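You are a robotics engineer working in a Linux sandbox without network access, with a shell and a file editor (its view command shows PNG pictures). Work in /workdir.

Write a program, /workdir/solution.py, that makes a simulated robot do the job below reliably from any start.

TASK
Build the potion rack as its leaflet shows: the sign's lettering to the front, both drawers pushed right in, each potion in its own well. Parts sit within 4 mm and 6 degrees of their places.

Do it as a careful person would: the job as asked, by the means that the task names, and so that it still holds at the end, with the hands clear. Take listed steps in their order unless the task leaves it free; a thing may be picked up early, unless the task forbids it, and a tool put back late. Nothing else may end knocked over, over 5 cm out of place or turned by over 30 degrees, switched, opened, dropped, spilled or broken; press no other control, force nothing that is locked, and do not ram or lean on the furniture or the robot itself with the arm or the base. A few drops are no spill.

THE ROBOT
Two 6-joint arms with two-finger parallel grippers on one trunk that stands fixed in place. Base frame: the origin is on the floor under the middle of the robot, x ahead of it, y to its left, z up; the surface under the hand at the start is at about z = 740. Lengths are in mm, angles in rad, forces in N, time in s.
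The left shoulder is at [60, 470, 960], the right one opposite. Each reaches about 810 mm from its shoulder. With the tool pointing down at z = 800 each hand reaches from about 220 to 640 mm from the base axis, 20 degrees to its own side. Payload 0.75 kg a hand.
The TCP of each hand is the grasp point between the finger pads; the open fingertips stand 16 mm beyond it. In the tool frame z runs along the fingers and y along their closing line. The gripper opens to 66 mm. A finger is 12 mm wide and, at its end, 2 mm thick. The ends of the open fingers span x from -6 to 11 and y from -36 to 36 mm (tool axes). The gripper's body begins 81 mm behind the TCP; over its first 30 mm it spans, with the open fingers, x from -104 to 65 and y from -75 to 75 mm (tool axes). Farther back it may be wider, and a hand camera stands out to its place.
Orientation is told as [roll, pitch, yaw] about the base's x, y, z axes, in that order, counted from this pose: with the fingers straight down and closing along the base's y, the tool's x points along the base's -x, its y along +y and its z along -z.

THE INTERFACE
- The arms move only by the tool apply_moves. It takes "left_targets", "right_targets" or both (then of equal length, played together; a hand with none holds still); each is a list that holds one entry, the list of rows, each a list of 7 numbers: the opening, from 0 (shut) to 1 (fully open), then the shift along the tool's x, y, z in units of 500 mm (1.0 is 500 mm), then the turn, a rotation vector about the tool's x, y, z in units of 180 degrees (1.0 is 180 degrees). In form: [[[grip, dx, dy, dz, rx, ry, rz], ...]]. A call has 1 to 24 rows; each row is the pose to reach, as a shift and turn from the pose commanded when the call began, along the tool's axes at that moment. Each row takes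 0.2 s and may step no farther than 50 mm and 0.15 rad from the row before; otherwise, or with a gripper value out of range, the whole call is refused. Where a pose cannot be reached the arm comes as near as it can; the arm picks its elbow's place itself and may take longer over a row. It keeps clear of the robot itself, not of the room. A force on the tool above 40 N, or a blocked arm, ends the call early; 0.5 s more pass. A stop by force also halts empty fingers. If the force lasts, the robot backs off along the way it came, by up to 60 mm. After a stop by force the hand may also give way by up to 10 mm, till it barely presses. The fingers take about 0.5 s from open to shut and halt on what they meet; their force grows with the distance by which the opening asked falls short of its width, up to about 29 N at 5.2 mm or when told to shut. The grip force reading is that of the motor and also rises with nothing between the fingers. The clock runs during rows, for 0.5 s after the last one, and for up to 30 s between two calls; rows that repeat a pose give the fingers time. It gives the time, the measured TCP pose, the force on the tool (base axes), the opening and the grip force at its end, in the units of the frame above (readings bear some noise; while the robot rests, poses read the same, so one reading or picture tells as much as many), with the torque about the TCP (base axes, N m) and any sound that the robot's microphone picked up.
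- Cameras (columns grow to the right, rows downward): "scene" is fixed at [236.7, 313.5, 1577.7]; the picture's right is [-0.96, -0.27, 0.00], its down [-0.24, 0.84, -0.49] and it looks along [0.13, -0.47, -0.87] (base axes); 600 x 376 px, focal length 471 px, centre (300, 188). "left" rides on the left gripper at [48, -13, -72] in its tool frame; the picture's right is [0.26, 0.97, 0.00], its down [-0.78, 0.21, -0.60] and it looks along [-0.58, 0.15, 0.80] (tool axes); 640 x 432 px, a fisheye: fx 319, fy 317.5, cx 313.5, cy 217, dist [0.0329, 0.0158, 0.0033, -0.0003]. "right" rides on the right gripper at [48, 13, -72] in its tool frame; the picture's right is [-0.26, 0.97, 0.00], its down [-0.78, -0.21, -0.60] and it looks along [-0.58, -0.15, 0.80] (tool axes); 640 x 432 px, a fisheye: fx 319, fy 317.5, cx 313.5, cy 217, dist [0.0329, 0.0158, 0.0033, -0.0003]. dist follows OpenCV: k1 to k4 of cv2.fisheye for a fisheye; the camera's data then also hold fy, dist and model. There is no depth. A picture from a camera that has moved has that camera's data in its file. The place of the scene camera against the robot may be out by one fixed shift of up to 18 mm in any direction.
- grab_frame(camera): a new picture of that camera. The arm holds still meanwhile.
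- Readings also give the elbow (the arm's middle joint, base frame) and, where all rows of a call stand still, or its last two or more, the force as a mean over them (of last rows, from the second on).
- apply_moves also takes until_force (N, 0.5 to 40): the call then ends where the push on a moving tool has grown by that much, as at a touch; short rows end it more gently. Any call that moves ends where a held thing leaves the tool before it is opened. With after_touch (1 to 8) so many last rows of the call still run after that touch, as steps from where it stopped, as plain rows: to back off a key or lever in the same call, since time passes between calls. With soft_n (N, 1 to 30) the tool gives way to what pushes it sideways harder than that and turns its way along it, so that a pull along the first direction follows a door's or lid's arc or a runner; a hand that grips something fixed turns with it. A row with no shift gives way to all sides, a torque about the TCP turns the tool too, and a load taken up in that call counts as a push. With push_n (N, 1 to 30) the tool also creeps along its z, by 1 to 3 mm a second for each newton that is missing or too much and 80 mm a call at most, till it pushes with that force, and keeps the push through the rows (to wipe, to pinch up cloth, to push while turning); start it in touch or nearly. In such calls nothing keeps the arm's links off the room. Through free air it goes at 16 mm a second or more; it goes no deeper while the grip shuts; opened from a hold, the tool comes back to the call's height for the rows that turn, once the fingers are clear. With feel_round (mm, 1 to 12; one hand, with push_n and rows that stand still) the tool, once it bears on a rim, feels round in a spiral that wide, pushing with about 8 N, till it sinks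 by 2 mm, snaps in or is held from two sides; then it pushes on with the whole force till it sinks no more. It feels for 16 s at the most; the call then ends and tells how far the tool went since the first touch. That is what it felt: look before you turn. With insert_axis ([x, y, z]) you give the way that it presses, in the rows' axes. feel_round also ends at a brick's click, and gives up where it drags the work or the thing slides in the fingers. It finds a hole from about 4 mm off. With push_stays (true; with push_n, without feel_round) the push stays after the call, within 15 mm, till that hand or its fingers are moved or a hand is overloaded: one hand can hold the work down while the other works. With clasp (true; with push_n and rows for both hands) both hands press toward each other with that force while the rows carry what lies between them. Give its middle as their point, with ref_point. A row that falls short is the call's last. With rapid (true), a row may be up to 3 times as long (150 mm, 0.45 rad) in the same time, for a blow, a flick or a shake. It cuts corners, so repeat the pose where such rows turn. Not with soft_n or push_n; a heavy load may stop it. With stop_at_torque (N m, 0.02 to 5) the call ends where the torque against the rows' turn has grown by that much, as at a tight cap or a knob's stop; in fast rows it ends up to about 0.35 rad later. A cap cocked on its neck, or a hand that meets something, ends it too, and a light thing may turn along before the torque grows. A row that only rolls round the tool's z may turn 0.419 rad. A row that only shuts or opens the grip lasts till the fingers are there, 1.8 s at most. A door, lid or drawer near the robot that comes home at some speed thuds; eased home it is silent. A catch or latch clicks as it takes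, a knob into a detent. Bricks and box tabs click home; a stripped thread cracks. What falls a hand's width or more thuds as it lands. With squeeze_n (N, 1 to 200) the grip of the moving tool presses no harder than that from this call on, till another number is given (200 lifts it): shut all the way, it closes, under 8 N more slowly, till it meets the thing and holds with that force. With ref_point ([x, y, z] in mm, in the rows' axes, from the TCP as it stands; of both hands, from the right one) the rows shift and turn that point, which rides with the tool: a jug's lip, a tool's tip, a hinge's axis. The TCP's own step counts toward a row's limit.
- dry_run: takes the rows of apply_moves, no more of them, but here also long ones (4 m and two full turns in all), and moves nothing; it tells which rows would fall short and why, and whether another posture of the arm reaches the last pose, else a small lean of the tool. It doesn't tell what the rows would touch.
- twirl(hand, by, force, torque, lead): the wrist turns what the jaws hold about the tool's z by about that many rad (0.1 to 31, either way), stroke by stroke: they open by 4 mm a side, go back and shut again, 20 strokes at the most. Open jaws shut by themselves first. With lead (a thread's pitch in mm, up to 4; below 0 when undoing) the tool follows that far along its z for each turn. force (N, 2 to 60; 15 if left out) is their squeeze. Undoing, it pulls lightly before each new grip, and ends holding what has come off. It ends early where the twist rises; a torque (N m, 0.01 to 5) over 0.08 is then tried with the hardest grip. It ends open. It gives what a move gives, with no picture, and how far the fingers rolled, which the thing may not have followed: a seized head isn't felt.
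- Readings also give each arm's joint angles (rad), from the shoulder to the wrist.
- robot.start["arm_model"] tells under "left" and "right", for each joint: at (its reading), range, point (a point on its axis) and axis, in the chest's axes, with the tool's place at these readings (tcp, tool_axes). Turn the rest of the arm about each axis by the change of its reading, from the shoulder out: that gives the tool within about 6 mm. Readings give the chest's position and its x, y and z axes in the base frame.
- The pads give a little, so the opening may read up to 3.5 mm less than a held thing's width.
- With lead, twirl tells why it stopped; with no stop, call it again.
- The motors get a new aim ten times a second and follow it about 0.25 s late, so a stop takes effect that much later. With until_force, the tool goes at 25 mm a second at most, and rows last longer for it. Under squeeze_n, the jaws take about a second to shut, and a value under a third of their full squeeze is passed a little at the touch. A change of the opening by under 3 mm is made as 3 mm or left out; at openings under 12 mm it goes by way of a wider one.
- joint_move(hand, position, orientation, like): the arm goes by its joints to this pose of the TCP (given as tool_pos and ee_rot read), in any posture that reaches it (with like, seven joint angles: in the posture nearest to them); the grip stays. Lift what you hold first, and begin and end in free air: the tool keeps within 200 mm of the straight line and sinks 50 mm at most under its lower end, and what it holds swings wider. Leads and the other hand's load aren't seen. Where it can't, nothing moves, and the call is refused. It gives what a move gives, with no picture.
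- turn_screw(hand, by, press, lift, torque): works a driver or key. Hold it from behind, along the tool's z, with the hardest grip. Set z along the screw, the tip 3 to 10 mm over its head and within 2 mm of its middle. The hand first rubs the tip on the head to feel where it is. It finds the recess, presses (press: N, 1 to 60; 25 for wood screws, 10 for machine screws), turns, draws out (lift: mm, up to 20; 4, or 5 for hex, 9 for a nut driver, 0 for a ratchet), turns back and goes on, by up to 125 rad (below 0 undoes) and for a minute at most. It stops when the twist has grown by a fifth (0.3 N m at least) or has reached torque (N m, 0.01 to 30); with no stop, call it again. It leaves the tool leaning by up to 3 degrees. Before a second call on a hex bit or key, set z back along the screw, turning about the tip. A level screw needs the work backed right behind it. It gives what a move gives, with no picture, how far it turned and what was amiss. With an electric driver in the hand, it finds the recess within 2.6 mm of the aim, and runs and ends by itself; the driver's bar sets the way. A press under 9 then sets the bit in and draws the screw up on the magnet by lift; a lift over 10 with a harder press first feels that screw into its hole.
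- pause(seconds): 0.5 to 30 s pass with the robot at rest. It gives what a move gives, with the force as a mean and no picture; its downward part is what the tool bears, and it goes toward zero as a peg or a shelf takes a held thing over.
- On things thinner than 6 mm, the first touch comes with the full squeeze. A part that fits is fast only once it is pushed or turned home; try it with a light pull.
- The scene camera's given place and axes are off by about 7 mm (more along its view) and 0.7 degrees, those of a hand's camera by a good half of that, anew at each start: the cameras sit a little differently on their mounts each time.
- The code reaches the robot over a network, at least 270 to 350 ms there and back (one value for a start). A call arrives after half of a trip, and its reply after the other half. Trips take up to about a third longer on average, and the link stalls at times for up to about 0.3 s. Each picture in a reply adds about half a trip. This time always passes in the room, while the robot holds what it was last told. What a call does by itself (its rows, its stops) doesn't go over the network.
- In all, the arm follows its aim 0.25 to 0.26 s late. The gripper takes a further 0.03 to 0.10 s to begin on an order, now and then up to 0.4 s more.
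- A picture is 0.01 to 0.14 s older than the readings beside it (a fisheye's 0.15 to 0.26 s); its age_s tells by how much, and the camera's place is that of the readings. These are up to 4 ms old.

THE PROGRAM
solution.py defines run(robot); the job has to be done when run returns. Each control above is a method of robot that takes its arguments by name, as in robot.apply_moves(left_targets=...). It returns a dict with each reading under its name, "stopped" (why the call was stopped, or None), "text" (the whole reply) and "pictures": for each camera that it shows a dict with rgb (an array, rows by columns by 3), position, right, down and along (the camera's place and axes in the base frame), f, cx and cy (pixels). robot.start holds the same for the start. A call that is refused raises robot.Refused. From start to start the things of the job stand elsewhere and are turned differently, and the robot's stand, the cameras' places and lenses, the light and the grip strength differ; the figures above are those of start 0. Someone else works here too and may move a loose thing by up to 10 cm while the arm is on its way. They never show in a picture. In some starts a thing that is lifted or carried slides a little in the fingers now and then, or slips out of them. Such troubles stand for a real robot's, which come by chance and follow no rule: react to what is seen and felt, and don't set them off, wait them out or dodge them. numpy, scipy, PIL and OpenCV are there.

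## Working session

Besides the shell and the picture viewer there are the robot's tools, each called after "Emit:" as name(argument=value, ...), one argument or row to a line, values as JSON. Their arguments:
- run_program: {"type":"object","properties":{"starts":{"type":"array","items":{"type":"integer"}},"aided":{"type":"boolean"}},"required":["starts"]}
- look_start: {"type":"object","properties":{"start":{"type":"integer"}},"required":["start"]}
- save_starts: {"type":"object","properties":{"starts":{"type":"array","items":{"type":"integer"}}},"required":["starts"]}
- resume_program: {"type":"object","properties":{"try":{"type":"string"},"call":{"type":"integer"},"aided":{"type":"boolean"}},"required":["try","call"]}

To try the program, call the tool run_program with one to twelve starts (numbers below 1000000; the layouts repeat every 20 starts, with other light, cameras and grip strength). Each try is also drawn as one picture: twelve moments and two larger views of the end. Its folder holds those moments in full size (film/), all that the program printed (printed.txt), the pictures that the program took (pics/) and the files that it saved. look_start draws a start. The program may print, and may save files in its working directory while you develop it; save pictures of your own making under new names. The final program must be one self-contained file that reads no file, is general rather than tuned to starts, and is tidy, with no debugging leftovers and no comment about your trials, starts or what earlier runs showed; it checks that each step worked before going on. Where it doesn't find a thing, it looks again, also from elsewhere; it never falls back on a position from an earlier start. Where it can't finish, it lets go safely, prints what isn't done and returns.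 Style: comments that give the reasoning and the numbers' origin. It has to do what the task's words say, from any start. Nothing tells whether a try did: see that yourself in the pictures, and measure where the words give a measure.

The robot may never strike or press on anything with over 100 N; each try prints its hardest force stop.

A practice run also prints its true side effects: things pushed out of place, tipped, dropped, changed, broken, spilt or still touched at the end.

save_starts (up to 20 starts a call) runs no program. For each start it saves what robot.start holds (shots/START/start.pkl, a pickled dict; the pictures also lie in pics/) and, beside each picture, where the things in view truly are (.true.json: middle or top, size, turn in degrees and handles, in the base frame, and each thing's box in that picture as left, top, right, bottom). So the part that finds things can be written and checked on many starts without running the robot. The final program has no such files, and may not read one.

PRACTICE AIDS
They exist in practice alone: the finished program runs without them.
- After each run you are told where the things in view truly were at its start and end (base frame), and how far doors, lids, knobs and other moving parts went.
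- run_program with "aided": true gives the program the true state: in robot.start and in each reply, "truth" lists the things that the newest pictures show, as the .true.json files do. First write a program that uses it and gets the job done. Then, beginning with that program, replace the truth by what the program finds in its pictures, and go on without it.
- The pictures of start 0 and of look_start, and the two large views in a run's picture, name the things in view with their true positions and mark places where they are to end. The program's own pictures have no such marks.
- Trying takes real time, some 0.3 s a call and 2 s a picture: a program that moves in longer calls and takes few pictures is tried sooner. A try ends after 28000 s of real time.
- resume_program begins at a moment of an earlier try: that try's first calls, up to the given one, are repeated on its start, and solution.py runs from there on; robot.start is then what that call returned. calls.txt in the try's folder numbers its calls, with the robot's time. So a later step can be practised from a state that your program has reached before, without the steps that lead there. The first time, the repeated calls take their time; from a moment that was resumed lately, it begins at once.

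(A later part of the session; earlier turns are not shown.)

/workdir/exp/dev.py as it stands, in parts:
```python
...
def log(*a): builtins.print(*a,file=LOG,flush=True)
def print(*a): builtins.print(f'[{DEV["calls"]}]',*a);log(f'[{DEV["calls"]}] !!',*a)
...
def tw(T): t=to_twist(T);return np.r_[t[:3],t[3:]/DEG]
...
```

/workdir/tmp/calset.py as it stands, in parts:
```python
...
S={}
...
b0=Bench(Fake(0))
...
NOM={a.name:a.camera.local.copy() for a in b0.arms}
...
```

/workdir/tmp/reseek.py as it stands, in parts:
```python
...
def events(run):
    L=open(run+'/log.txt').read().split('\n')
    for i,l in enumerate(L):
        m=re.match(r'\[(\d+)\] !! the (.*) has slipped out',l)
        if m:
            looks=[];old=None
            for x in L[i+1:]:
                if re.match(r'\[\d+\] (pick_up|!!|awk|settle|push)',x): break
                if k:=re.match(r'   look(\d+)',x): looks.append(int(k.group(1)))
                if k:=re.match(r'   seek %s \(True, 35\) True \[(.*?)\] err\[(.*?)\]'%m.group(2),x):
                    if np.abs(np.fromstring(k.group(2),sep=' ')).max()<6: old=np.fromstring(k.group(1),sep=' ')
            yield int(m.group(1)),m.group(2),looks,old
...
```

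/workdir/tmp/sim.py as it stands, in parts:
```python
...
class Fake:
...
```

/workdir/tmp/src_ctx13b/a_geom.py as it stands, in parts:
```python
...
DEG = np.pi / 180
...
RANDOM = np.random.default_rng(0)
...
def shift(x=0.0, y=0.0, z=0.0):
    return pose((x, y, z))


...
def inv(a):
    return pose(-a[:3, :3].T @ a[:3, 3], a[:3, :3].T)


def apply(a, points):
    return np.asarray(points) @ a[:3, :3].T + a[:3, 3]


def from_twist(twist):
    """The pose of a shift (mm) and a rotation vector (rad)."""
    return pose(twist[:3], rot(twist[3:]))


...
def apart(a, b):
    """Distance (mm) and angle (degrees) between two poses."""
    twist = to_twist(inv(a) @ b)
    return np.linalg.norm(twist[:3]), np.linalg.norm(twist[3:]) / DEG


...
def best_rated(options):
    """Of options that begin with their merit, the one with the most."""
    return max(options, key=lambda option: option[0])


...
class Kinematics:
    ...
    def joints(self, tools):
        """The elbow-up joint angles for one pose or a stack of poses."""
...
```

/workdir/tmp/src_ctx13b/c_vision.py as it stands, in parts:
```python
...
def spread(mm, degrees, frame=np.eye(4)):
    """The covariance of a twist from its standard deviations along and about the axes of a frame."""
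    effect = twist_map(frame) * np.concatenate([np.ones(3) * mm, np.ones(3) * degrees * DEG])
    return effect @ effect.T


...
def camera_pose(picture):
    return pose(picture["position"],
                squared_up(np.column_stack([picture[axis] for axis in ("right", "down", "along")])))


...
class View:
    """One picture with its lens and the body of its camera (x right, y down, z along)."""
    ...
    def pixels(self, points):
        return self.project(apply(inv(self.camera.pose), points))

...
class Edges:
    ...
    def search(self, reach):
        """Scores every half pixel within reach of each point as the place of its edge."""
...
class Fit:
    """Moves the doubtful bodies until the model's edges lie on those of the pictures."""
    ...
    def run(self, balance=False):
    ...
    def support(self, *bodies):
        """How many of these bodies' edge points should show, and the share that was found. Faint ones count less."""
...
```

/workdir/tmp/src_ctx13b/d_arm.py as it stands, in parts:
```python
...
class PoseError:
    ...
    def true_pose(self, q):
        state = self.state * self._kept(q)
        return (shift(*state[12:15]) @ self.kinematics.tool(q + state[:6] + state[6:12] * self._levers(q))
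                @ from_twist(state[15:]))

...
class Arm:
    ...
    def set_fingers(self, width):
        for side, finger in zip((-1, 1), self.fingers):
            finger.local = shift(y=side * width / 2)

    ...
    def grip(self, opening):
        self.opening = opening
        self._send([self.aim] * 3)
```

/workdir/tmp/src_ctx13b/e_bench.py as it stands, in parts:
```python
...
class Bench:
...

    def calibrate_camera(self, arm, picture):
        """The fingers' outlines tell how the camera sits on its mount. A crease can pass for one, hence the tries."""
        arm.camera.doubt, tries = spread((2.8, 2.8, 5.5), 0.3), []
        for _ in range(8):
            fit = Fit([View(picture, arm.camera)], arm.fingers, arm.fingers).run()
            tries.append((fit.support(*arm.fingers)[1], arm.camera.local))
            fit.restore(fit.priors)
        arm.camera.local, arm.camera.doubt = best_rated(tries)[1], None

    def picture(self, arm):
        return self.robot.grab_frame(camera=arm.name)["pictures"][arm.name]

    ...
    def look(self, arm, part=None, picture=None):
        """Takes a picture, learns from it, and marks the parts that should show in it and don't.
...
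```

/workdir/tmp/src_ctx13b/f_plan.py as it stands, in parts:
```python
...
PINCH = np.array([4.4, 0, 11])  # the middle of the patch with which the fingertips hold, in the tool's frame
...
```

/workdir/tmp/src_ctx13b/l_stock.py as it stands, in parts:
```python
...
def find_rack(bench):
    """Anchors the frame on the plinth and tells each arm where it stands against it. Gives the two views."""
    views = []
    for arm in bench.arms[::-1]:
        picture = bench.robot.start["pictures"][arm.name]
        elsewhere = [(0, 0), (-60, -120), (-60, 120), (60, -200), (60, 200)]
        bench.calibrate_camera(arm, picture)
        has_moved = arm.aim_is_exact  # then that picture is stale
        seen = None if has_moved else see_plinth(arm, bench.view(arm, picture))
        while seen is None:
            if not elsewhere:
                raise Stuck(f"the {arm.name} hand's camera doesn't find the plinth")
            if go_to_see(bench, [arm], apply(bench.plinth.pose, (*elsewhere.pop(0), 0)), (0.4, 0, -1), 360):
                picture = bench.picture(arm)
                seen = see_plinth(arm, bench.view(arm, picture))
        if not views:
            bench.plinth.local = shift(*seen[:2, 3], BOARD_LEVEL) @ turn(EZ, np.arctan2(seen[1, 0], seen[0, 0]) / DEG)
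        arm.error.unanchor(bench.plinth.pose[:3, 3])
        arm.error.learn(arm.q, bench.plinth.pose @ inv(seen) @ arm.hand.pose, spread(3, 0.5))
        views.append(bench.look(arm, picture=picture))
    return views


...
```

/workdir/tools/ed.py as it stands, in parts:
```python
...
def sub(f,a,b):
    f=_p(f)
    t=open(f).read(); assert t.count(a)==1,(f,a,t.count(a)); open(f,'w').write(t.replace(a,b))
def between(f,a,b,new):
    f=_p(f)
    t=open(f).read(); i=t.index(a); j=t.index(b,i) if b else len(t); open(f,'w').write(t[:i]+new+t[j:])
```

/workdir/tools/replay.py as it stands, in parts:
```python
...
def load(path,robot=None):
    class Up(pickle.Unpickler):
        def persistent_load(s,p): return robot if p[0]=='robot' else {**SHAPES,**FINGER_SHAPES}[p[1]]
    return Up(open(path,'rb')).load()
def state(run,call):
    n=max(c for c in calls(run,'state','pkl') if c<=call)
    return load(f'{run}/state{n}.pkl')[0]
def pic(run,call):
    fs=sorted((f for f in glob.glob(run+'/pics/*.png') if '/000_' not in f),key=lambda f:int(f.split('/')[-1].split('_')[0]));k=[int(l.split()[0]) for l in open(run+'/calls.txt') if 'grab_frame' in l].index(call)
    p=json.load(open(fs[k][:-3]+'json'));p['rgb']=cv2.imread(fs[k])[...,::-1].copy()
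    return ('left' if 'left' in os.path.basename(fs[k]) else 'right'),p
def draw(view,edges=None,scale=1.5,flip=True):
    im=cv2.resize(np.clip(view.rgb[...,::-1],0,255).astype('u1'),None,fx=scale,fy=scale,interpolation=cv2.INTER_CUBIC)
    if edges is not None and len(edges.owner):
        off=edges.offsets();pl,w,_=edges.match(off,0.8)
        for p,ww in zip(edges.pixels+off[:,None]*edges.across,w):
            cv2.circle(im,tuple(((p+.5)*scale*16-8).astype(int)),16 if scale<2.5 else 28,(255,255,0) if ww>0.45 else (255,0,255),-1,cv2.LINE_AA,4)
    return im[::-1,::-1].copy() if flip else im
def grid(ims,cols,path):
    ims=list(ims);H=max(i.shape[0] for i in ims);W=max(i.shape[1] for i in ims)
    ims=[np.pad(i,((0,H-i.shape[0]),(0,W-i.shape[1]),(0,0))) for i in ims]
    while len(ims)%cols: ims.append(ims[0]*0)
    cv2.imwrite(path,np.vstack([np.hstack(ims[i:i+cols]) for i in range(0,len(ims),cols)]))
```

View /workdir/tmp/m.jpg

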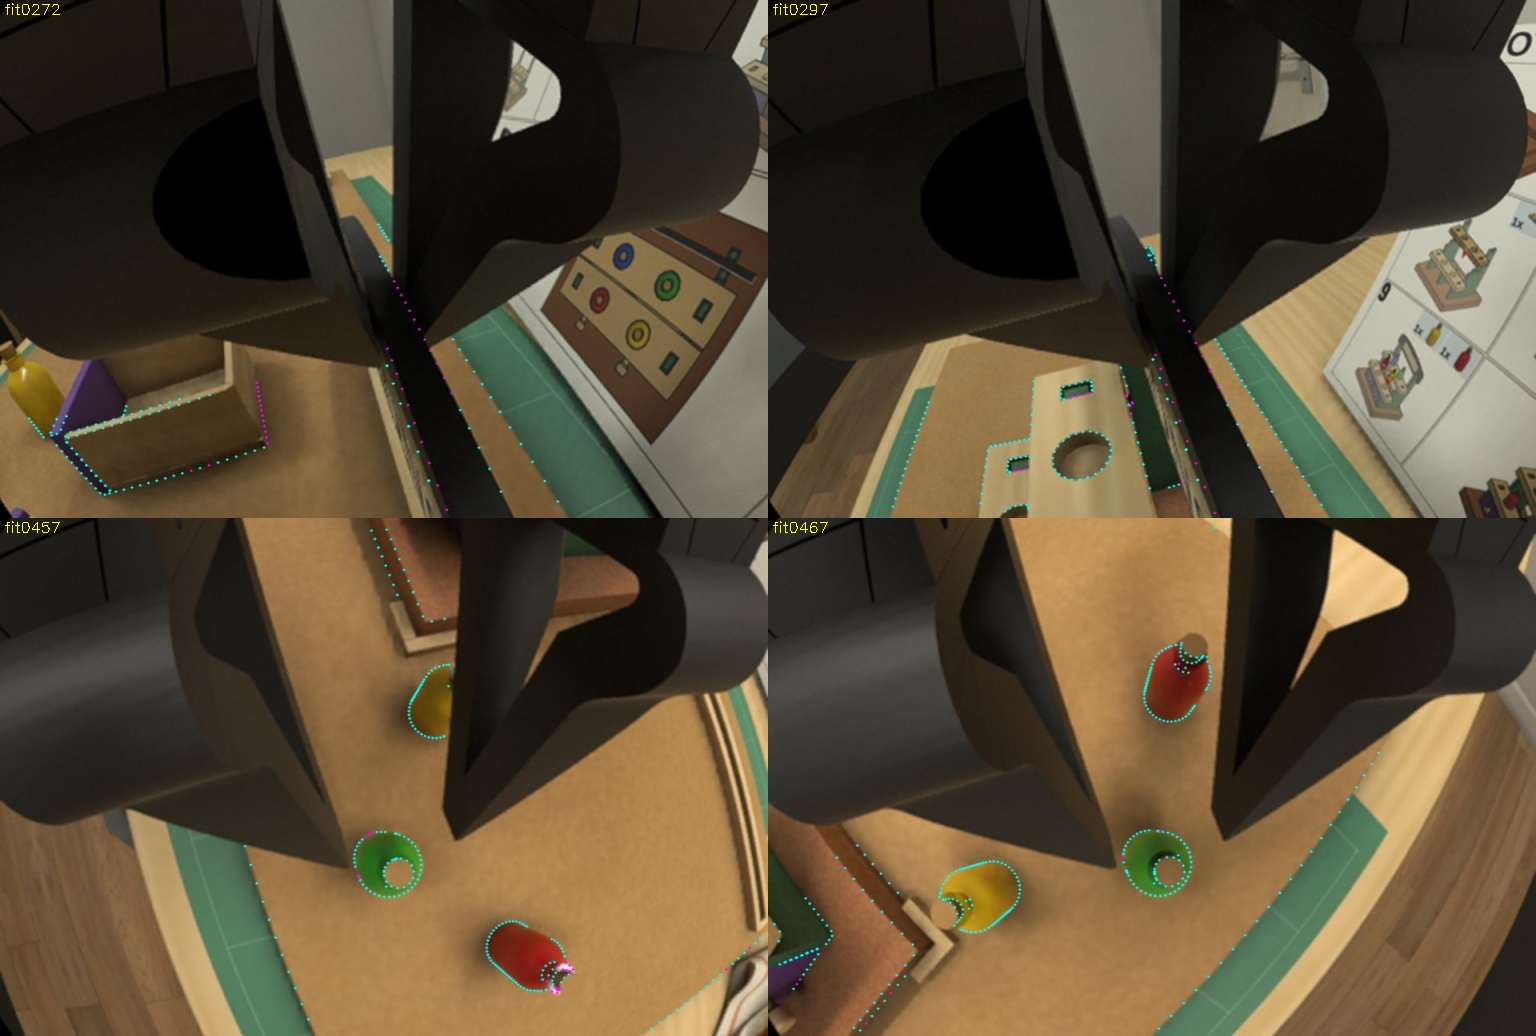

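```bash
cd /workdir; for d in runs/0[2-4]*_start*; do [ -f $d/log.txt ] && awk -v d=$d '/pick_up .* potion . [0-9.]* p\[ 0 0 44\]/{f=1;l=$0;next} f&&(/ w=/||/missed/){s=$0; sub(/.* w=/,"w=",s); print d,substr(l,1,70),substr(s,1,40);f=0}' $d/log.txt; done | cut -c6-150 | tail -40; echo; grep -h "sign=.* w=" runs/0{33,37,38,47}_*/log.txt | sed 's/.*sign=\([0-9]*\),\([0-9.]*\) .*/\2/' | sort -n | awk '{a[NR]=$1} END{print NR,a[1],a[int(NR*.02)],a[int(NR*.05)],a[int(NR*.1)],a[int(NR*.25)],a[int(NR*.5)]}'; grep -c "sign isn't where" runs/0{33,37,38,43,47}_*/printed.txt | grep -v ":0"
```

```text
033_start319 [496] pick_up green potion R 1.2 p[ 0 0 44] z[-2 4 -9] cam[ 4 -8 -5] s w=8.1 slid[1.5 1. ] at[-126.4 -191.2   3
035_start15 [671] pick_up yellow potion R 5.2 p[ 0 0 44] z[ 3 -2 -10] cam[-10 -0 - w=8.1 slid[1.5 0.8] at[-110.7 -135.4   4
035_start18 [687] pick_up blue potion R 17.9 p[ 0 0 44] z[ 5 -0 -9] cam[-9 1 -5] s w=8.6 slid[0.6 0.5] at[ 10.8  26.7  53.1
035_start18 [758] pick_up green potion R 6.6 p[ 0 0 44] z[ 1 -1 -10] cam[-7 -7 -0] w=8.6 slid[1.5 1. ] at[-112.9 -202.5   4
035_start18 [834] pick_up yellow potion R 4.5 p[ 0 0 44] z[ 3 -2 -10] cam[-10  0 - w=8.6 slid[1.3 0.5] at[-128.7  -54.    4
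035_start19 [545] pick_up green potion R 1.3 p[ 0 0 44] z[-3 4 -9] cam[ 4 -7 -5] s w=8.0 slid[1.7 5.4] at[-127.1 -193.8   3
035_start19 [705] pick_up yellow potion R 1.0 p[ 0 0 44] z[-5 1 -9] cam[-8 2 5] st w=8.0 slid[0.8 0.5] at[ -83.5 -155.9   3
037_start307 [346] pick_up green potion R 1.2 p[ 0 0 44] z[-3 4 -9] cam[ 4 -7 -5] s w=8.7 slid[1.7 0.4] at[-127.4 -190.7   3
037_start308 [481] pick_up green potion R 1.3 p[ 0 0 44] z[-2 5 -9] cam[ 4 -8 -5] s w=8.8 slid[1.5 0.9] at[-126.2 -190.    3
037_start308 [548] pick_up yellow potion R 1.0 p[ 0 0 44] z[-5 1 -9] cam[-8 2 5] st w=8.1 slid[1.5 1.3] at[ -83.7 -159.6   3
037_start309 [369] pick_up green potion L 1.4 p[ 0 0 44] z[ 4 -3 -9] cam[-6 6 -5] s w=8.2 slid[1.4 0.5] at[-123.  -189.4   3
037_start309 [406] pick_up green potion L 1.1 p[ 0 0 44] z[ 4 -1 -9] cam[-9 3 -4] s w=8.0 slid[3.9 1.8] at[ 15.6 -28.7 135.8
037_start309 [440] pick_up green potion L 1.1 p[ 0 0 44] z[ 4 -1 -9] cam[-9 2 -4] s w=7.8 slid[3.9 0.9] at[ 17.5 -27.1 136.3
037_start309 [481] pick_up green potion L 1.1 p[ 0 0 44] z[ 4 -2 -9] cam[-8 4 -4] s w=7.8 slid[3.6 0.5] at[ 16.4 -24.  133.9
037_start309 [542] pick_up blue potion R 1.3 p[ 0 0 44] z[-4 9 -3] cam[ 1 -2 -10] s w=8.2 slid[0.8 0.5] at[-128.5 -304.3   3
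037_start309 [616] pick_up red potion R 1.5 p[ 0 0 44] z[-2 9 -3] cam[ 1 -3 -10] st w=8.2 slid[0.9 1.8] at[-100.1 -245.8   3
037_start310 [502] pick_up yellow potion R 1.0 p[ 0 0 44] z[ 1 -5 -9] cam[ 1 -9 5]  w=8.1 slid[3.4 3. ] at[ -99.6 -135.9   3
037_start313 [351] pick_up green potion L 1.1 p[ 0 0 44] z[ 4 -3 -9] cam[-7 6 -5] s w=8.3 slid[1.8 1.5] at[-123.2 -192.3   3
037_start313 [385] pick_up green potion L 1.0 p[ 0 0 44] z[ 4 -2 -9] cam[-8 4 -5] s w=8.0 slid[2.8 0.7] at[ 17.4 -25.8 136.2
037_start313 [421] pick_up blue potion R 1.4 p[ 0 0 44] z[-4 9 -3] cam[ 1 -2 -10] s w=8.3 slid[1.6 0.7] at[-145.7 -317.4   3
037_start313 [493] pick_up yellow potion L 1.1 p[ 0 0 44] z[ 5 -0 -9] cam[-9 0 -5]  w=8.3 slid[1.5 2.7] at[-26.5 -27.8  94.9
037_start318 [490] pick_up green potion R 1.2 p[ 0 0 44] z[-1 5 -9] cam[ 3 -8 -5] s w=8.6 slid[1.1 1.7] at[-117.5 -186.    3
038_start320 [411] pick_up green potion R 1.0 p[ 0 0 44] z[ -2 -1 -10] cam[-8 -5 3] w=8.8 slid[1.1 0.6] at[-141.2 -180.6   3
038_start320 [478] pick_up yellow potion R 1.0 p[ 0 0 44] z[-0 -5 -9] cam[-0 -9 5]  w=8.0 slid[0.5 0.2] at[-108.7 -128.7   3
038_start322 [503] pick_up yellow potion R 1.0 p[ 0 0 44] z[ -1 -2 -10] cam[-3 -9 3 w=8.1 slid[1.  0.2] at[-100.8 -135.5   3
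038_start324 [400] pick_up green potion L 1.4 p[ 0 0 44] z[ 3 -4 -9] cam[-5 7 -5] s w=8.2 slid[2.3 1.2] at[-143.7 -195.3   3
038_start324 [436] pick_up blue potion R 1.3 p[ 0 0 44] z[-6 6 -5] cam[ 4 -4 -9] st w=7.9 slid[0.8 0.8] at[-125.  -307.8   3
038_start324 [515] pick_up red potion R 1.3 p[ 0 0 44] z[-6 6 -5] cam[ 3 -4 -9] str w=8.1 slid[0.9 0.4] at[-101.4 -248.    3
038_start326 [558] pick_up red potion R 1.3 p[ 0 0 44] z[-3 8 -5] cam[ 2 -5 -9] str w=8.1 slid[1.4 1.4] at[-102.  -248.7   3
038_start334 [410] pick_up green potion R 1.0 p[ 0 0 44] z[-1 -5 -9] cam[-1 -9 5] s w=8.4 slid[2.1 1. ] at[-121.1 -183.7   3
038_start338 [479] pick_up green potion R 1.0 p[ 0 0 44] z[ -1 -2 -10] cam[-5 -8 3] w=8.1 slid[0.8 0.4] at[-115.7 -187.9   3
038_start338 [542] pick_up yellow potion R 1.0 p[ 0 0 44] z[-4 3 -9] cam[-7 5 5] st w=8.1 slid[0.7 0.2] at[-103.4 -135.5   3
047_start512 [404] pick_up green potion R 1.0 p[ 0 0 44] z[ -2 -2 -10] cam[-7 -7 3] w=8.6 slid[0.8 0.2] at[-125.5 -191.9   3
047_start512 [473] pick_up yellow potion R 1.1 p[ 0 0 44] z[ 0 -5 -9] cam[ 0 -9 5]  w=8.6 slid[0.9 0.2] at[-100.2 -136.    3
047_start513 [361] pick_up green potion L 1.0 p[ 0 0 44] z[ 4 -3 -9] cam[-6 6 -5] s w=8.2 slid[3.2 1.8] at[-122.  -192.    3
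047_start513 [460] pick_up red potion R 1.3 p[ 0 0 44] z[-5 7 -5] cam[ 3 -4 -9] str w=8.2 slid[1.5 0.5] at[-102.1 -247.6   3
047_start514 [453] pick_up green potion R 1.0 p[ 0 0 44] z[-0 -5 -9] cam[-1 -9 5] s [461] !! the fingers missed the green po
047_start514 [461] pick_up green potion R 1.0 p[ 0 0 44] z[-4 3 -9] cam[-7 5 5] str [471] !! the fingers missed the green po
047_start518 [464] pick_up green potion R 1.0 p[ 0 0 44] z[ -1 -2 -10] cam[-4 -9 3] w=8.4 slid[1.  0.4] at[-115.8 -187.6   3
047_start519 [581] pick_up green potion R 1.0 p[ 0 0 44] z[ -2 -1 -10] cam[-8 -5 3] w=8.7 slid[0.8 0.4] at[-126.9 -192.1   3

257 0.57 0.59 0.62 0.68 0.75 0.82
runs/043_start1002/printed.txt:1
runs/047_start516/printed.txt:1
runs/047_start519/printed.txt:6
```

```bash
cd /workdir; sed -n 64,216p src/l_stock.py
```

```text
        area = np.clip(middle + [[-reach], [reach]], *area)
        likely = [(part.pose, 4)] + [(where, lean) for where, lean in likely if within(area, where[:2, 3])]
    elif search.find(part, likely):
        return True
    likely += search.suggestions(part.name, area, RESTS[:1], 0, False)
    # A fallen part may lie flat, across a rail or another part, on the rack's pegs, or lean on the rack.
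    for lean, perched in ((0, False), (10, False), (6, True), (25, True)) * tumbled:
        likely += search.suggestions(part.name, area, RESTS, lean, perched)
    return search.find(part, likely)


def search_in(bench, views):
    return Search(views, bench.board, [bench.stand, *(body for body in bench.things[1:] if body.parent is None)])


def borne_out(bench, part, views):
    """From afar a part can look much the same upside down. So it is sought once more, in close views from two sides."""
    middle = apply(part.pose, part.shape.middle)
    for side in 1, -1:
        arm = go_to_see(bench, bench.arms, middle, (0.5, 0.9 * side, -1), 210)
        views = views + ([bench.look(arm)] if arm else [])
    return seek(bench, search_in(bench, views[-4:]), part, True, 35)


def find_missing(bench, views=()):
    """Looks from ever more places until all parts are known: round where a part was, then all over the bench."""
    views, first_time = list(views), not bench.parts
    sights = [(apply(part.pose, part.shape.middle), direction) for part in bench.missing[:1] if not first_time
              for direction in ((0.3, 0, -1), (0.4, 0.6, -1), (0.4, -0.6, -1))]
    sights += [(apply(bench.plinth.pose, target), direction) for target, direction in ROUND]
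    for count, (target, direction) in enumerate(sights, 1):
        arm = go_to_see(bench, bench.arms, target, direction)
        views = views[-4:] + ([bench.look(arm)] if arm else [])
        if arm and count >= 2:
            search = search_in(bench, views)
            for part in list(bench.missing):
                last = part.local
                found = seek(bench, search, part, not first_time or count > 4, 170 if count <= 3 else 1000)
                if found and (first_time or borne_out(bench, part, views)):
                    bench.regain(part)
                else:
                    part.local = last
            if not bench.missing:
                return
    bench.in_vain("can't find the " + " and the ".join(part.name for part in bench.missing))


def rate_leaflet(view, wheres):
    """For each pose, at how many points of the leaflet's foot and ends the picture is white only on the inner side."""
    foot = [[(2.5, y, 5), (-5, y, 0)] for y in range(-200, 201, 10)]
    ends = [[(z / 2, side * y, z) for y in (205, 215)] for z in range(10, 121, 10) for side in (-1, 1)]
    rim = np.array(foot + ends).reshape(-1, 3)
    pixels = view.pixels(rim @ wheres[:, :3, :3].transpose(0, 2, 1) + wheres[:, None, :3, 3])
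    white = likeness(tones(view.sample(pixels) ** (1 / GAMMA)) - view.cast, *PAPER)
    shown = view.shows(pixels)
    return ((white[:, ::2] - white[:, 1::2]) * shown[:, ::2] * shown[:, 1::2]).sum(1)


def find_leaflet(bench):
    """Narrows the room that is kept for the leaflet down to where it stands, if two views show that clearly."""
    views = [bench.look(arm) for side in (1, -1)
             if (arm := go_to_see(bench, bench.arms, apply(bench.plinth.pose, (180, 90 * side, 30)), (0.7, 0, -1), 380))]
    best, ranges = (0, np.array([190, 0, 0])), np.array([60, 160, 15])
    for count, share in (20000, 1), (2000, 0.1):
        guesses = best[1] + RANDOM.uniform(-share, share, (count, 3)) * ranges
        wheres = np.array([bench.plinth.pose @ shift(x, y, -9) @ turn(EZ, yaw) for x, y, yaw in guesses])
        best = best_rated([best, *zip(sum((rate_leaflet(view, wheres) for view in views), np.zeros(count)), guesses)])
    if best[0] > 30:  # a right pose gets 60 or more
        x, y, yaw = best[1]
        bench.leaflet = Body("leaflet", shift(x - 6, y, -9) @ turn(EZ, yaw), SHAPES["leaflet"], bench.plinth)


def get_clear(bench, arm):
    """Draws a hand that is close to things away from them."""
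    if room_at(bench, arm, arm.q) < 10:
        arm.trim[:] = 0
        arm.play(np.linspace(arm.q, way_out(bench, arm, arm.q), 6)[1:])


def find_in_hand(bench, arm):
    """Finds a part that has swung round in the fingers, for which it takes the other hand's view from the side."""
    part, other = arm.held, bench.other(arm)
    if arm.hand.pose[2, 3] < BOARD_LEVEL + 170:  # its far end may still rest on something
        arm.play(np.linspace(arm.q, raised(arm, arm.q, 90), 10)[1:])
    bench.parts.remove(part)
    views = [bench.look(arm)]
    bench.parts.append(part)
    middle, across = apply(arm.hand.pose, PINCH), arm.hand.pose[:3, 1]
    outward = unit(middle - other.kinematics.shoulder)
    options = [viewpoint(bench, other, middle, outward + side * across, distance)
               for side in (1, -1) for distance in (240, 320, 420)]
    _, tool = cheapest(options)
    if tool is not None:
        other.opening = OPENING
        travel(bench, other, tool)
        bench.parts.remove(part)
        views.append(bench.look(other))
        bench.parts.append(part)
    pinch, before = arm.grasp.tool @ shift(*PINCH), part.local
    part.local = inv(arm.grasp.tool)
    doubt, strays = spread((3, 1, 3), (2, 6, 2), pinch), spread((5, 0, 5), (0, 35, 0), pinch)
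    count, share = refit(part, views, bench.bodies, doubt, strays, 60)
    park(bench, other)
    part.doubtful &= count < 20 or share < 0.6
    part.attach(arm.hand, inv(before if count < 20 or share < 0.6 else part.local), PINCH)
    if part.doubtful:
        raise Mishap(f"can't make out how the {part.name} sits in the fingers")


def regain_bearings(bench):
    """The board has been pushed, or a hand isn't where it seems. Each arm finds the rack again from above.

    A fit only finds it from about 2 cm off, so it is begun from several guesses.
    """
    for arm in bench.arms:
        if go_to_see(bench, [arm], bench.plinth.pose[:3, 3], (0.6, 0, -1), 380):
            picture, state, tries = bench.picture(arm), arm.error.state, []
            strays = arm.error.unanchor(bench.plinth.pose[:3, 3])
            for guess in np.zeros(3), *RANDOM.normal(size=(12, 3)):
                arm.error.state = state + strays @ guess
                fit = bench.fit(arm, bench.view(arm, picture))
                tries.append((merit(*fit.support(*bench.landmarks)) + 5 * (not tries), arm.error.state))
                fit.restore(fit.priors)
            arm.error.state = best_rated(tries)[1]
            bench.look(arm, picture=picture)


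def take_stock(bench):
    """Finds out what the hands still hold, gets them clear, and finds again whatever isn't where it was."""
    for arm in bench.arms:
        part = arm.held
        if part:
            arm.grip(0)
            if not arm.grasp.fits(arm.width):
                print(f"the {part.name} has slipped out")
                arm.held, part.doubtful = None, True
                for other in bench.parts:
                    if other.parent is None and not other.place:
                        other.lay(other.pose, 2, 2)  # it may have been hit
                part.lay(shift(z=BOARD_LEVEL - apply(part.pose, part.shape.corners)[:, 2].min()) @ part.pose, 5, 5)
        get_clear(bench, arm)
    if bench.astray:
        regain_bearings(bench)
    for arm in bench.arms:
        if part := arm.held:
            bench.look(arm, part)
            if part.support[1] < UNSWUNG:
                find_in_hand(bench, arm)
            has_slid(arm)
    for part in [part for part in bench.parts if part.doubtful and part.parent is None]:
        bench.lose(part)
    if bench.missing:
        find_missing(bench)
```

```bash
cd /workdir; grep -A4 "find_in_hand" runs/0[2-4]*/log.txt | grep "refit" | cut -c6-140; grep -h "sign=.* w=" runs/0[2-4]*/log.txt | sed 's/.*slid\[ *\([0-9.]*\) *\([0-9.]*\).*/\1 \2/' | awk '$1>4||$2>5' | wc -l
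```

```text
025_start24/log.txt-   refit divider 2 views 103,0.98 moved[  6.    2.   35.    2.4 -37.1   1.8] err[-0.3  0.2 -2.8] 3s
029_start200/log.txt-   refit yellow potion 2 views 104,0.81 moved[ 0.   0.   2.4  0.2 -0.5 -0.3] err[-0.7 -0.7  1. ] 5s
029_start200/log.txt-   refit yellow potion 2 views 106,0.81 moved[ 0.3  0.   3.2  0.6 -0.6 -0.3] err[ 0.3 -1.2  1.3] 5s
029_start200/log.txt-   refit yellow potion 2 views 102,0.77 moved[ 0.4 -0.1  0.2  0.4 -0.6 -0.1] err[ 0.1 -1.   0.8] 4s
029_start200/log.txt-   refit yellow potion 2 views 101,0.73 moved[ 0.6  0.   0.3  0.5 -0.7 -0.1] err[-0.7 -0.9  1. ] 4s
029_start200/log.txt-   refit yellow potion 2 views 102,0.75 moved[ 0.6 -0.1  0.3  0.3 -0.5 -0.1] err[-0.6 -0.8  0.5] 4s
029_start200/log.txt-   refit yellow potion 2 views 99,0.79 moved[ 0.5 -0.   0.1  0.5 -0.5 -0.1] err[-0.1 -1.1  0.5] 4s
029_start200/log.txt-   refit yellow potion 2 views 98,0.75 moved[-0.1 -0.1  0.   0.1 -0.2  0. ] err[-0.9 -1.8  0.7] 3s
029_start200/log.txt-   refit yellow potion 2 views 97,0.82 moved[ 0.9 -0.1 -1.1  0.6 -0.6 -0.3] err[ 0.6 -2.2  1.1] 3s
029_start200/log.txt-   refit yellow potion 2 views 100,0.73 moved[ 0.6 -0.1 -1.1  0.4 -0.6 -0.4] err[-0.1 -1.1  0.4] 3s
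029_start200/log.txt-   refit yellow potion 2 views 103,0.78 moved[ 0.7 -0.2 -0.8  0.3 -0.7 -0.4] err[-0.5 -1.1  0.5] 4s
029_start200/log.txt-   refit yellow potion 2 views 100,0.81 moved[ 0.7 -0.2 -1.   0.3 -0.5 -0.2] err[-0.3 -0.7  0.6] 4s
029_start200/log.txt-   refit yellow potion 2 views 102,0.76 moved[ 0.6 -0.2 -0.8  0.4 -0.6 -0.2] err[-1.1  0.   0.5] 4s
029_start200/log.txt-   refit yellow potion 2 views 100,0.70 moved[ 1.5  0.1 -1.6  0.6 -2.   0.3] err[-0.4 -1.1  1.1] 4s
029_start200/log.txt-   refit yellow potion 2 views 87,0.77 moved[-3.2  0.6 -4.5  0.7  4.6 -0.3] err[-1.6 -2.2 -0.2] 4s
029_start200/log.txt-   refit yellow potion 2 views 102,0.82 moved[-1.1  0.   0.5  0.2  1.5 -0.2] err[-0.7 -0.9  0.9] 3s
029_start202/log.txt-   refit yellow potion 2 views 77,0.87 moved[ 1.8 -0.2  2.5  0.8  0.9 -0. ] err[ 0.1 -1.4  1. ] 5s
029_start202/log.txt-   refit yellow potion 2 views 80,0.88 moved[ 2.   0.1  2.4  1.1  1.2 -0.1] err[-0.1 -0.9 -0.1] 3s
029_start202/log.txt-   refit yellow potion 2 views 78,0.88 moved[-1.1  0.1  0.5  0.2  1.2 -0.3] err[-0.3 -0.4  1.2] 4s
029_start202/log.txt-   refit yellow potion 2 views 80,0.87 moved[-0.8 -0.1  0.6 -0.   0.9  0.1] err[-0.2 -0.3  0.1] 4s
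029_start207/log.txt-   refit divider 2 views 100,0.61 moved[ 11.6   0.5   3.    0.9 -15.7   0.6] err[-0.1  0.5  1.5] 6s
029_start207/log.txt-   refit divider 2 views 78,0.63 moved[ 13.5   0.2 -13.9   3.5 -14.   -0.2] err[ -3.8  -0.5 -11.1] 3s
031_start9/log.txt-   refit side 2 views 193,0.90 moved[ -6.6  -1.7 -26.8  -2.1   7.7  -0.1] err[-1.1  1.3  2.3] 9s
034_start6/log.txt-   refit divider 2 views 98,0.92 moved[-40.6   0.2 -18.6   0.4  63.2  -0.6] err[ 1.   2.5 -2.1] 3s
034_start9/log.txt-   refit side 2 views 201,0.99 moved[ -4.5  -0.8 -20.9  -0.8  13.2  -0.7] err[-0.4  1.5 -0.5] 6s
038_start326/log.txt-   refit drawer 2 views 194,0.96 moved[-46.9  -1.2  -3.5  -1.9  92.9  -0.7] err[-0.3 -0.2 -2.2] 7s
038_start326/log.txt-   refit drawer 2 views 159,0.77 moved[-27.    2.7  -3.5   3.8  39.   -3.4] err[ 6.5 -4.2 -7. ] 5s
039_start329/log.txt-   refit side 2 views 203,0.99 moved[ 29.7  -0.7  -4.4   0.9 -37.3   0.1] err[-1.1 -0.5 -0.9] 5s
042_start349/log.txt-   refit side 2 views 211,0.97 moved[ 0.3 -0.4 -7.4 -0.4 30.7 -0.3] err[-1.9 -0.1 -1.8] 9s
042_start353/log.txt-   refit side 2 views 207,0.99 moved[ 2.4 -0.1 -8.2  0.1 27.8 -0.1] err[-0.2  2.  -1.3] 7s
042_start356/log.txt-   refit divider 2 views 116,0.91 moved[ 0.1  0.  -2.   0.7 -0.1 -0.6] err[-1.6  1.9  1.2] 3s
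045_start432/log.txt-   refit divider 2 views 107,0.98 moved[ 3.6  9.5  0.8 13.6 -1.7  1. ] err[-0.1  2.2 -2.6] 5s
046_start441/log.txt-   refit side 2 views 206,0.94 moved[ -3.   -0.1 -21.7  -0.4  -0.2  -0.6] err[0.1 2.2 0.3] 6s
046_start455/log.txt-   refit side 2 views 186,0.97 moved[ -0.3   0.3 -21.7  -0.2   0.2   0.1] err[-0.1  0.9 -0.3] 6s
046_start462/log.txt-   refit side 2 views 198,0.85 moved[  2.2  -6.1 -18.   -3.7  -0.7   1.1] err[-0.1  0.1  1.1] 7s
047_start516/log.txt-   refit sign 2 views 239,0.94 moved[-1.9  0.2  3.7 -0.6 -0.1 -2.2] err[ 2.6  0.2 -1.1] 18s
047_start519/log.txt-   refit sign 2 views 232,0.96 moved[ 0.7 -1.2  4.5 -0.4 -1.8 -0.5] err[-0.6 -0.4 -1. ] 14s
047_start519/log.txt-   refit sign 2 views 230,0.94 moved[ 0.5  0.2  1.2  0.5 -0.9 -0.1] err[0.3 0.3 0.5] 15s
047_start519/log.txt-   refit sign 2 views 228,0.95 moved[ 0.3 -1.4  2.2 -1.8 -0.8 -0. ] err[ 0.4 -0.6 -0.1] 15s
38
```

```bash
cd /workdir; cp -r src tmp/src_ctx14a; cat > tmp/ed1.py <<'E'
from ed import *
between('src/e_bench.py','    def calibrate_camera(self, arm, picture):','    def picture(self, arm):','''    def fit_mount(self, arm, picture):
        """Fits the camera's place on the hand to the fingers' outlines. Gives the share of them that match, and it.

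        It is up to 14 mm out along its view, and a crease can pass for an outline, so the fit begins all along that.
        """
        given, tries = arm.camera.local, []
        for along in np.linspace(-13, 13, 27):
            arm.camera.local, arm.camera.doubt = given @ shift(z=along), spread((2.8, 2.8, 2), 0.3)
            fit = Fit([View(picture, arm.camera)], arm.fingers, arm.fingers).run()
            tries.append((fit.support(*arm.fingers)[1], arm.camera.local))
        arm.camera.local, arm.camera.doubt = given, None
        return best_rated(tries)

    def calibrate_camera(self, arm, picture):
        """True outlines match by 0.97 or more, creases by up to 0.94. If dark things lie behind the fingers, they
        are moved across the picture for another try. Gives the picture of the hand as it stands in the end."""
        tries = [self.fit_mount(arm, picture)]
        for opening in 52, 38:
            if best_rated(tries)[0] < 0.955:
                arm.grip(opening)
                picture = self.picture(arm)
                tries.append(self.fit_mount(arm, picture))
        arm.camera.local = best_rated(tries)[1]
        return picture

''')
sub('src/l_stock.py','''        picture = bench.robot.start["pictures"][arm.name]
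        elsewhere = [(0, 0), (-60, -120), (-60, 120), (60, -200), (60, 200)]
        bench.calibrate_camera(arm, picture)
''','''        picture = bench.calibrate_camera(arm, bench.robot.start["pictures"][arm.name])
        elsewhere = [(0, 0), (-60, -120), (-60, 120), (60, -200), (60, 200)]
''')
E
cat tools/ed.py; ./py tmp/ed1.py; sed -n 30,52p src/l_stock.py
```

```text
def _p(f): return '/workdir/'+f if '/' in f or '.' in f else f'/workdir/src/{f}.py'
def sub(f,a,b):
    f=_p(f)
    t=open(f).read(); assert t.count(a)==1,(f,a,t.count(a)); open(f,'w').write(t.replace(a,b))
def between(f,a,b,new):
    f=_p(f)
    t=open(f).read(); i=t.index(a); j=t.index(b,i) if b else len(t); open(f,'w').write(t[:i]+new+t[j:])


def find_rack(bench):
    """Anchors the frame on the plinth and tells each arm where it stands against it. Gives the two views."""
    views = []
    for arm in bench.arms[::-1]:
        picture = bench.calibrate_camera(arm, bench.robot.start["pictures"][arm.name])
        elsewhere = [(0, 0), (-60, -120), (-60, 120), (60, -200), (60, 200)]
        has_moved = arm.aim_is_exact  # then that picture is stale
        seen = None if has_moved else see_plinth(arm, bench.view(arm, picture))
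        while seen is None:
            if not elsewhere:
                raise Stuck(f"the {arm.name} hand's camera doesn't find the plinth")
            if go_to_see(bench, [arm], apply(bench.plinth.pose, (*elsewhere.pop(0), 0)), (0.4, 0, -1), 360):
                picture = bench.picture(arm)
                seen = see_plinth(arm, bench.view(arm, picture))
        if not views:
            bench.plinth.local = shift(*seen[:2, 3], BOARD_LEVEL) @ turn(EZ, np.arctan2(seen[1, 0], seen[0, 0]) / DEG)
        arm.error.unanchor(bench.plinth.pose[:3, 3])
        arm.error.learn(arm.q, bench.plinth.pose @ inv(seen) @ arm.hand.pose, spread(3, 0.5))
        views.append(bench.look(arm, picture=picture))
    return views
```

```bash
cd /workdir; cat > tmp/cal4.py <<'E'
sys=__import__('sys');sys.path.insert(0,'tmp')
from calset import *
o={**pickle.load(open('tmp/cal0.pkl','rb')),**pickle.load(open('tmp/cal1.pkl','rb'))}
for _ in range(int(sys.argv[1])): RANDOM.random(1000)
t=time.time();bad=[];k=0
for n,d in S.items():
    for a in b0.arms:
        a.camera.local=NOM[a.name].copy();a.set_fingers(66)
        s,m=b0.fit_mount(a,picture(d,a.name));k+=1
        best=NOM[a.name]@from_twist(o[n,a.name][3]*[1,1,1,DEG,DEG,DEG])
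        if apart(best,m)[0]>0.8 or s<0.955: print(n,a.name,'%.2f'%s,tw(inv(best)@m))
print(k,(time.time()-t)/k)
a=b0.arms[1];a.set_fingers(40);s,m=b0.fit_mount(a,pic('runs/047_start516',429)[1]);print(s,tw(inv(NOM['right']@from_twist(o[516,'right'][3]*[1,1,1,DEG,DEG,DEG]))@m))
E
(./py tmp/cal4.py 1 > tmp/o1 & ./py tmp/cal4.py 2 > tmp/o2; wait); cat tmp/o1 tmp/o2
```

```text
1 left 0.85 [ 0.  0. -0.  0. -0. -0.]
1 right 0.92 [ 0. -0.  0. -0. -0. -0.]
315 left 0.94 [ 2.6 -2.   6.9 -0.1 -0.3  0.8]
206 0.9881269295238754
1.0 [ 0.1 -0.   0.5  0.  -0.1  0.1]
1 left 0.85 [-0.   0.1 -0.   0.   0.  -0. ]
1 right 0.92 [ 0. -0.  0. -0. -0. -0.]
315 left 0.94 [ 2.6 -2.   6.9 -0.1 -0.3  0.8]
206 1.0251331514525182
1.0 [ 0.1 -0.   0.4  0.  -0.1  0.1]
```

```bash
cd /workdir; cat > tmp/fih.py <<'E'
from replay import *
import re
np.set_printoptions(precision=1,suppress=True,linewidth=200)
NOM={a.name:a.camera.local.copy() for a in Bench(Fake(0)).arms}
def goto(b,run,call):
    name,p=pic(run,call);arm=[a for a in b.arms if a.name==name][0]
    arm.read=camera_pose(p)@inv(NOM[name]);arm.q=arm.kinematics.joints(arm.read);arm.hand.local=arm.error.true_pose(arm.q)
    return arm,p
def cases():
    for run in sorted(glob.glob('runs/0[3-4]*_start*')):
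        if not os.path.exists(run+'/log.txt') or int(run[5:8])<38: continue
        L=open(run+'/log.txt').read().split('\n')
        for i,l in enumerate(L):
            if 'find_in_hand' in l and 'refit' in L[i+3] and '2 views' in L[i+3]:
                yield run,[int(re.search(r'look(\d+)',x).group(1)) for x in L[i+1:i+3]],L[i+3]
ims=[]
for run,(c1,c2),line in cases():
    try:
        b=state(run,c1-1);arm,p=goto(b,run,c1);part=arm.held;b.parts.remove(part);v0=b.look(arm,picture=p)
        other,p=goto(b,run,c2);other.set_fingers(66);v1=b.look(other,picture=p);b.parts.append(part)
    except Exception as e: print(run,'skip',repr(e)[:50]);continue
    c0=v1.camera.local.copy();res=[]
    for k in range(3):
        v1.camera.local=c0.copy();v1.camera.doubt=spread(3.5,0.1)
        f=Fit([v1],[x for x in b.bodies if x is not part],arm.fingers).run()
        res.append('%d,%.2f '%f.support(*arm.fingers)+str(c0[:3,3]-v1.camera.local[:3,3]))
    print(run[5:],part.name,res,line.split('moved')[1][:22])
    im=draw(v1,f.edges[0] if f.edges else None,3,False);u=(v1.pixels(apply(arm.hand.pose,PINCH))*3).astype(int);u=np.clip(u,180,[1920-180,1296-180]);ims.append(im[u[1]-180:u[1]+180,u[0]-180:u[0]+180])
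grid(ims,5,'tmp/m.jpg')
E
./py tmp/fih.py
```

```text
038_start326 drawer ['68,0.88 [1.6 1.9 2.1]', '68,0.90 [1.6 1.8 2.1]', '68,0.90 [1.6 1.7 2.1]'] [-46.9  -1.2  -3.5  -1
038_start326 drawer ['44,0.68 [-2.4  4.6  4.5]', '44,0.68 [-2.5  4.6  4.5]', '45,0.71 [-2.4  4.6  4.5]'] [-27.    2.7  -3.5   3
runs/039_start329 skip IndexError('list index out of range')
042_start349 side ['53,0.92 [-0.6  0.8  3.8]', '53,0.92 [-0.6  0.8  3.8]', '53,0.92 [-0.6  0.8  3.8]'] [ 0.3 -0.4 -7.4 -0.4 3
042_start353 side ['53,0.94 [-1.4  1.2  3.8]', '53,0.94 [-1.4  1.2  3.8]', '53,0.94 [-1.4  1.2  3.8]'] [ 2.4 -0.1 -8.2  0.1 2
042_start356 divider ['35,0.80 [-0.4 -1.1  0.4]', '35,0.80 [-0.4 -1.1  0.4]', '35,0.80 [-0.4 -1.1  0.4]'] [ 0.1  0.  -2.   0.7 -
045_start432 divider ['30,0.97 [ 1.5 -0.4  0.2]', '30,0.97 [ 1.5 -0.4  0.2]', '30,0.97 [ 1.5 -0.4  0.2]'] [ 3.6  9.5  0.8 13.6 -
046_start441 side ['54,0.76 [-0.4  1.6  5. ]', '54,0.76 [-0.4  1.6  5. ]', '54,0.76 [-0.6  1.7  5.1]'] [ -3.   -0.1 -21.7  -0
046_start455 side ['56,0.82 [-0.3  2.   3.5]', '56,0.82 [-0.8  2.   3.6]', '56,0.82 [-0.3  2.   3.5]'] [ -0.3   0.3 -21.7  -0
046_start462 side ['54,0.81 [-2.3  2.4  4.6]', '54,0.81 [-2.3  2.4  4.6]', '54,0.81 [-2.2  2.4  4.5]'] [  2.2  -6.1 -18.   -3
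047_start516 sign ['49,0.78 [ 2.4  5.4 -3.9]', '49,0.78 [ 2.3  5.4 -3.8]', '49,0.76 [ 2.4  5.4 -3.9]'] [-1.9  0.2  3.7 -0.6 -
047_start519 sign ['58,0.79 [-0.   1.1  5.4]', '58,0.79 [-0.   1.1  5.4]', '58,0.79 [-0.1  1.1  5.4]'] [ 0.7 -1.2  4.5 -0.4 -
047_start519 sign ['54,0.80 [0.  1.3 5.4]', '54,0.78 [-0.   1.3  5.4]', '54,0.80 [-0.   1.3  5.4]'] [ 0.5  0.2  1.2  0.5 -
047_start519 sign ['54,0.76 [-0.4  0.8  4.8]', '54,0.78 [-0.4  0.8  4.9]', '54,0.78 [-0.4  0.8  4.9]'] [ 0.3 -1.4  2.2 -1.8 -
```

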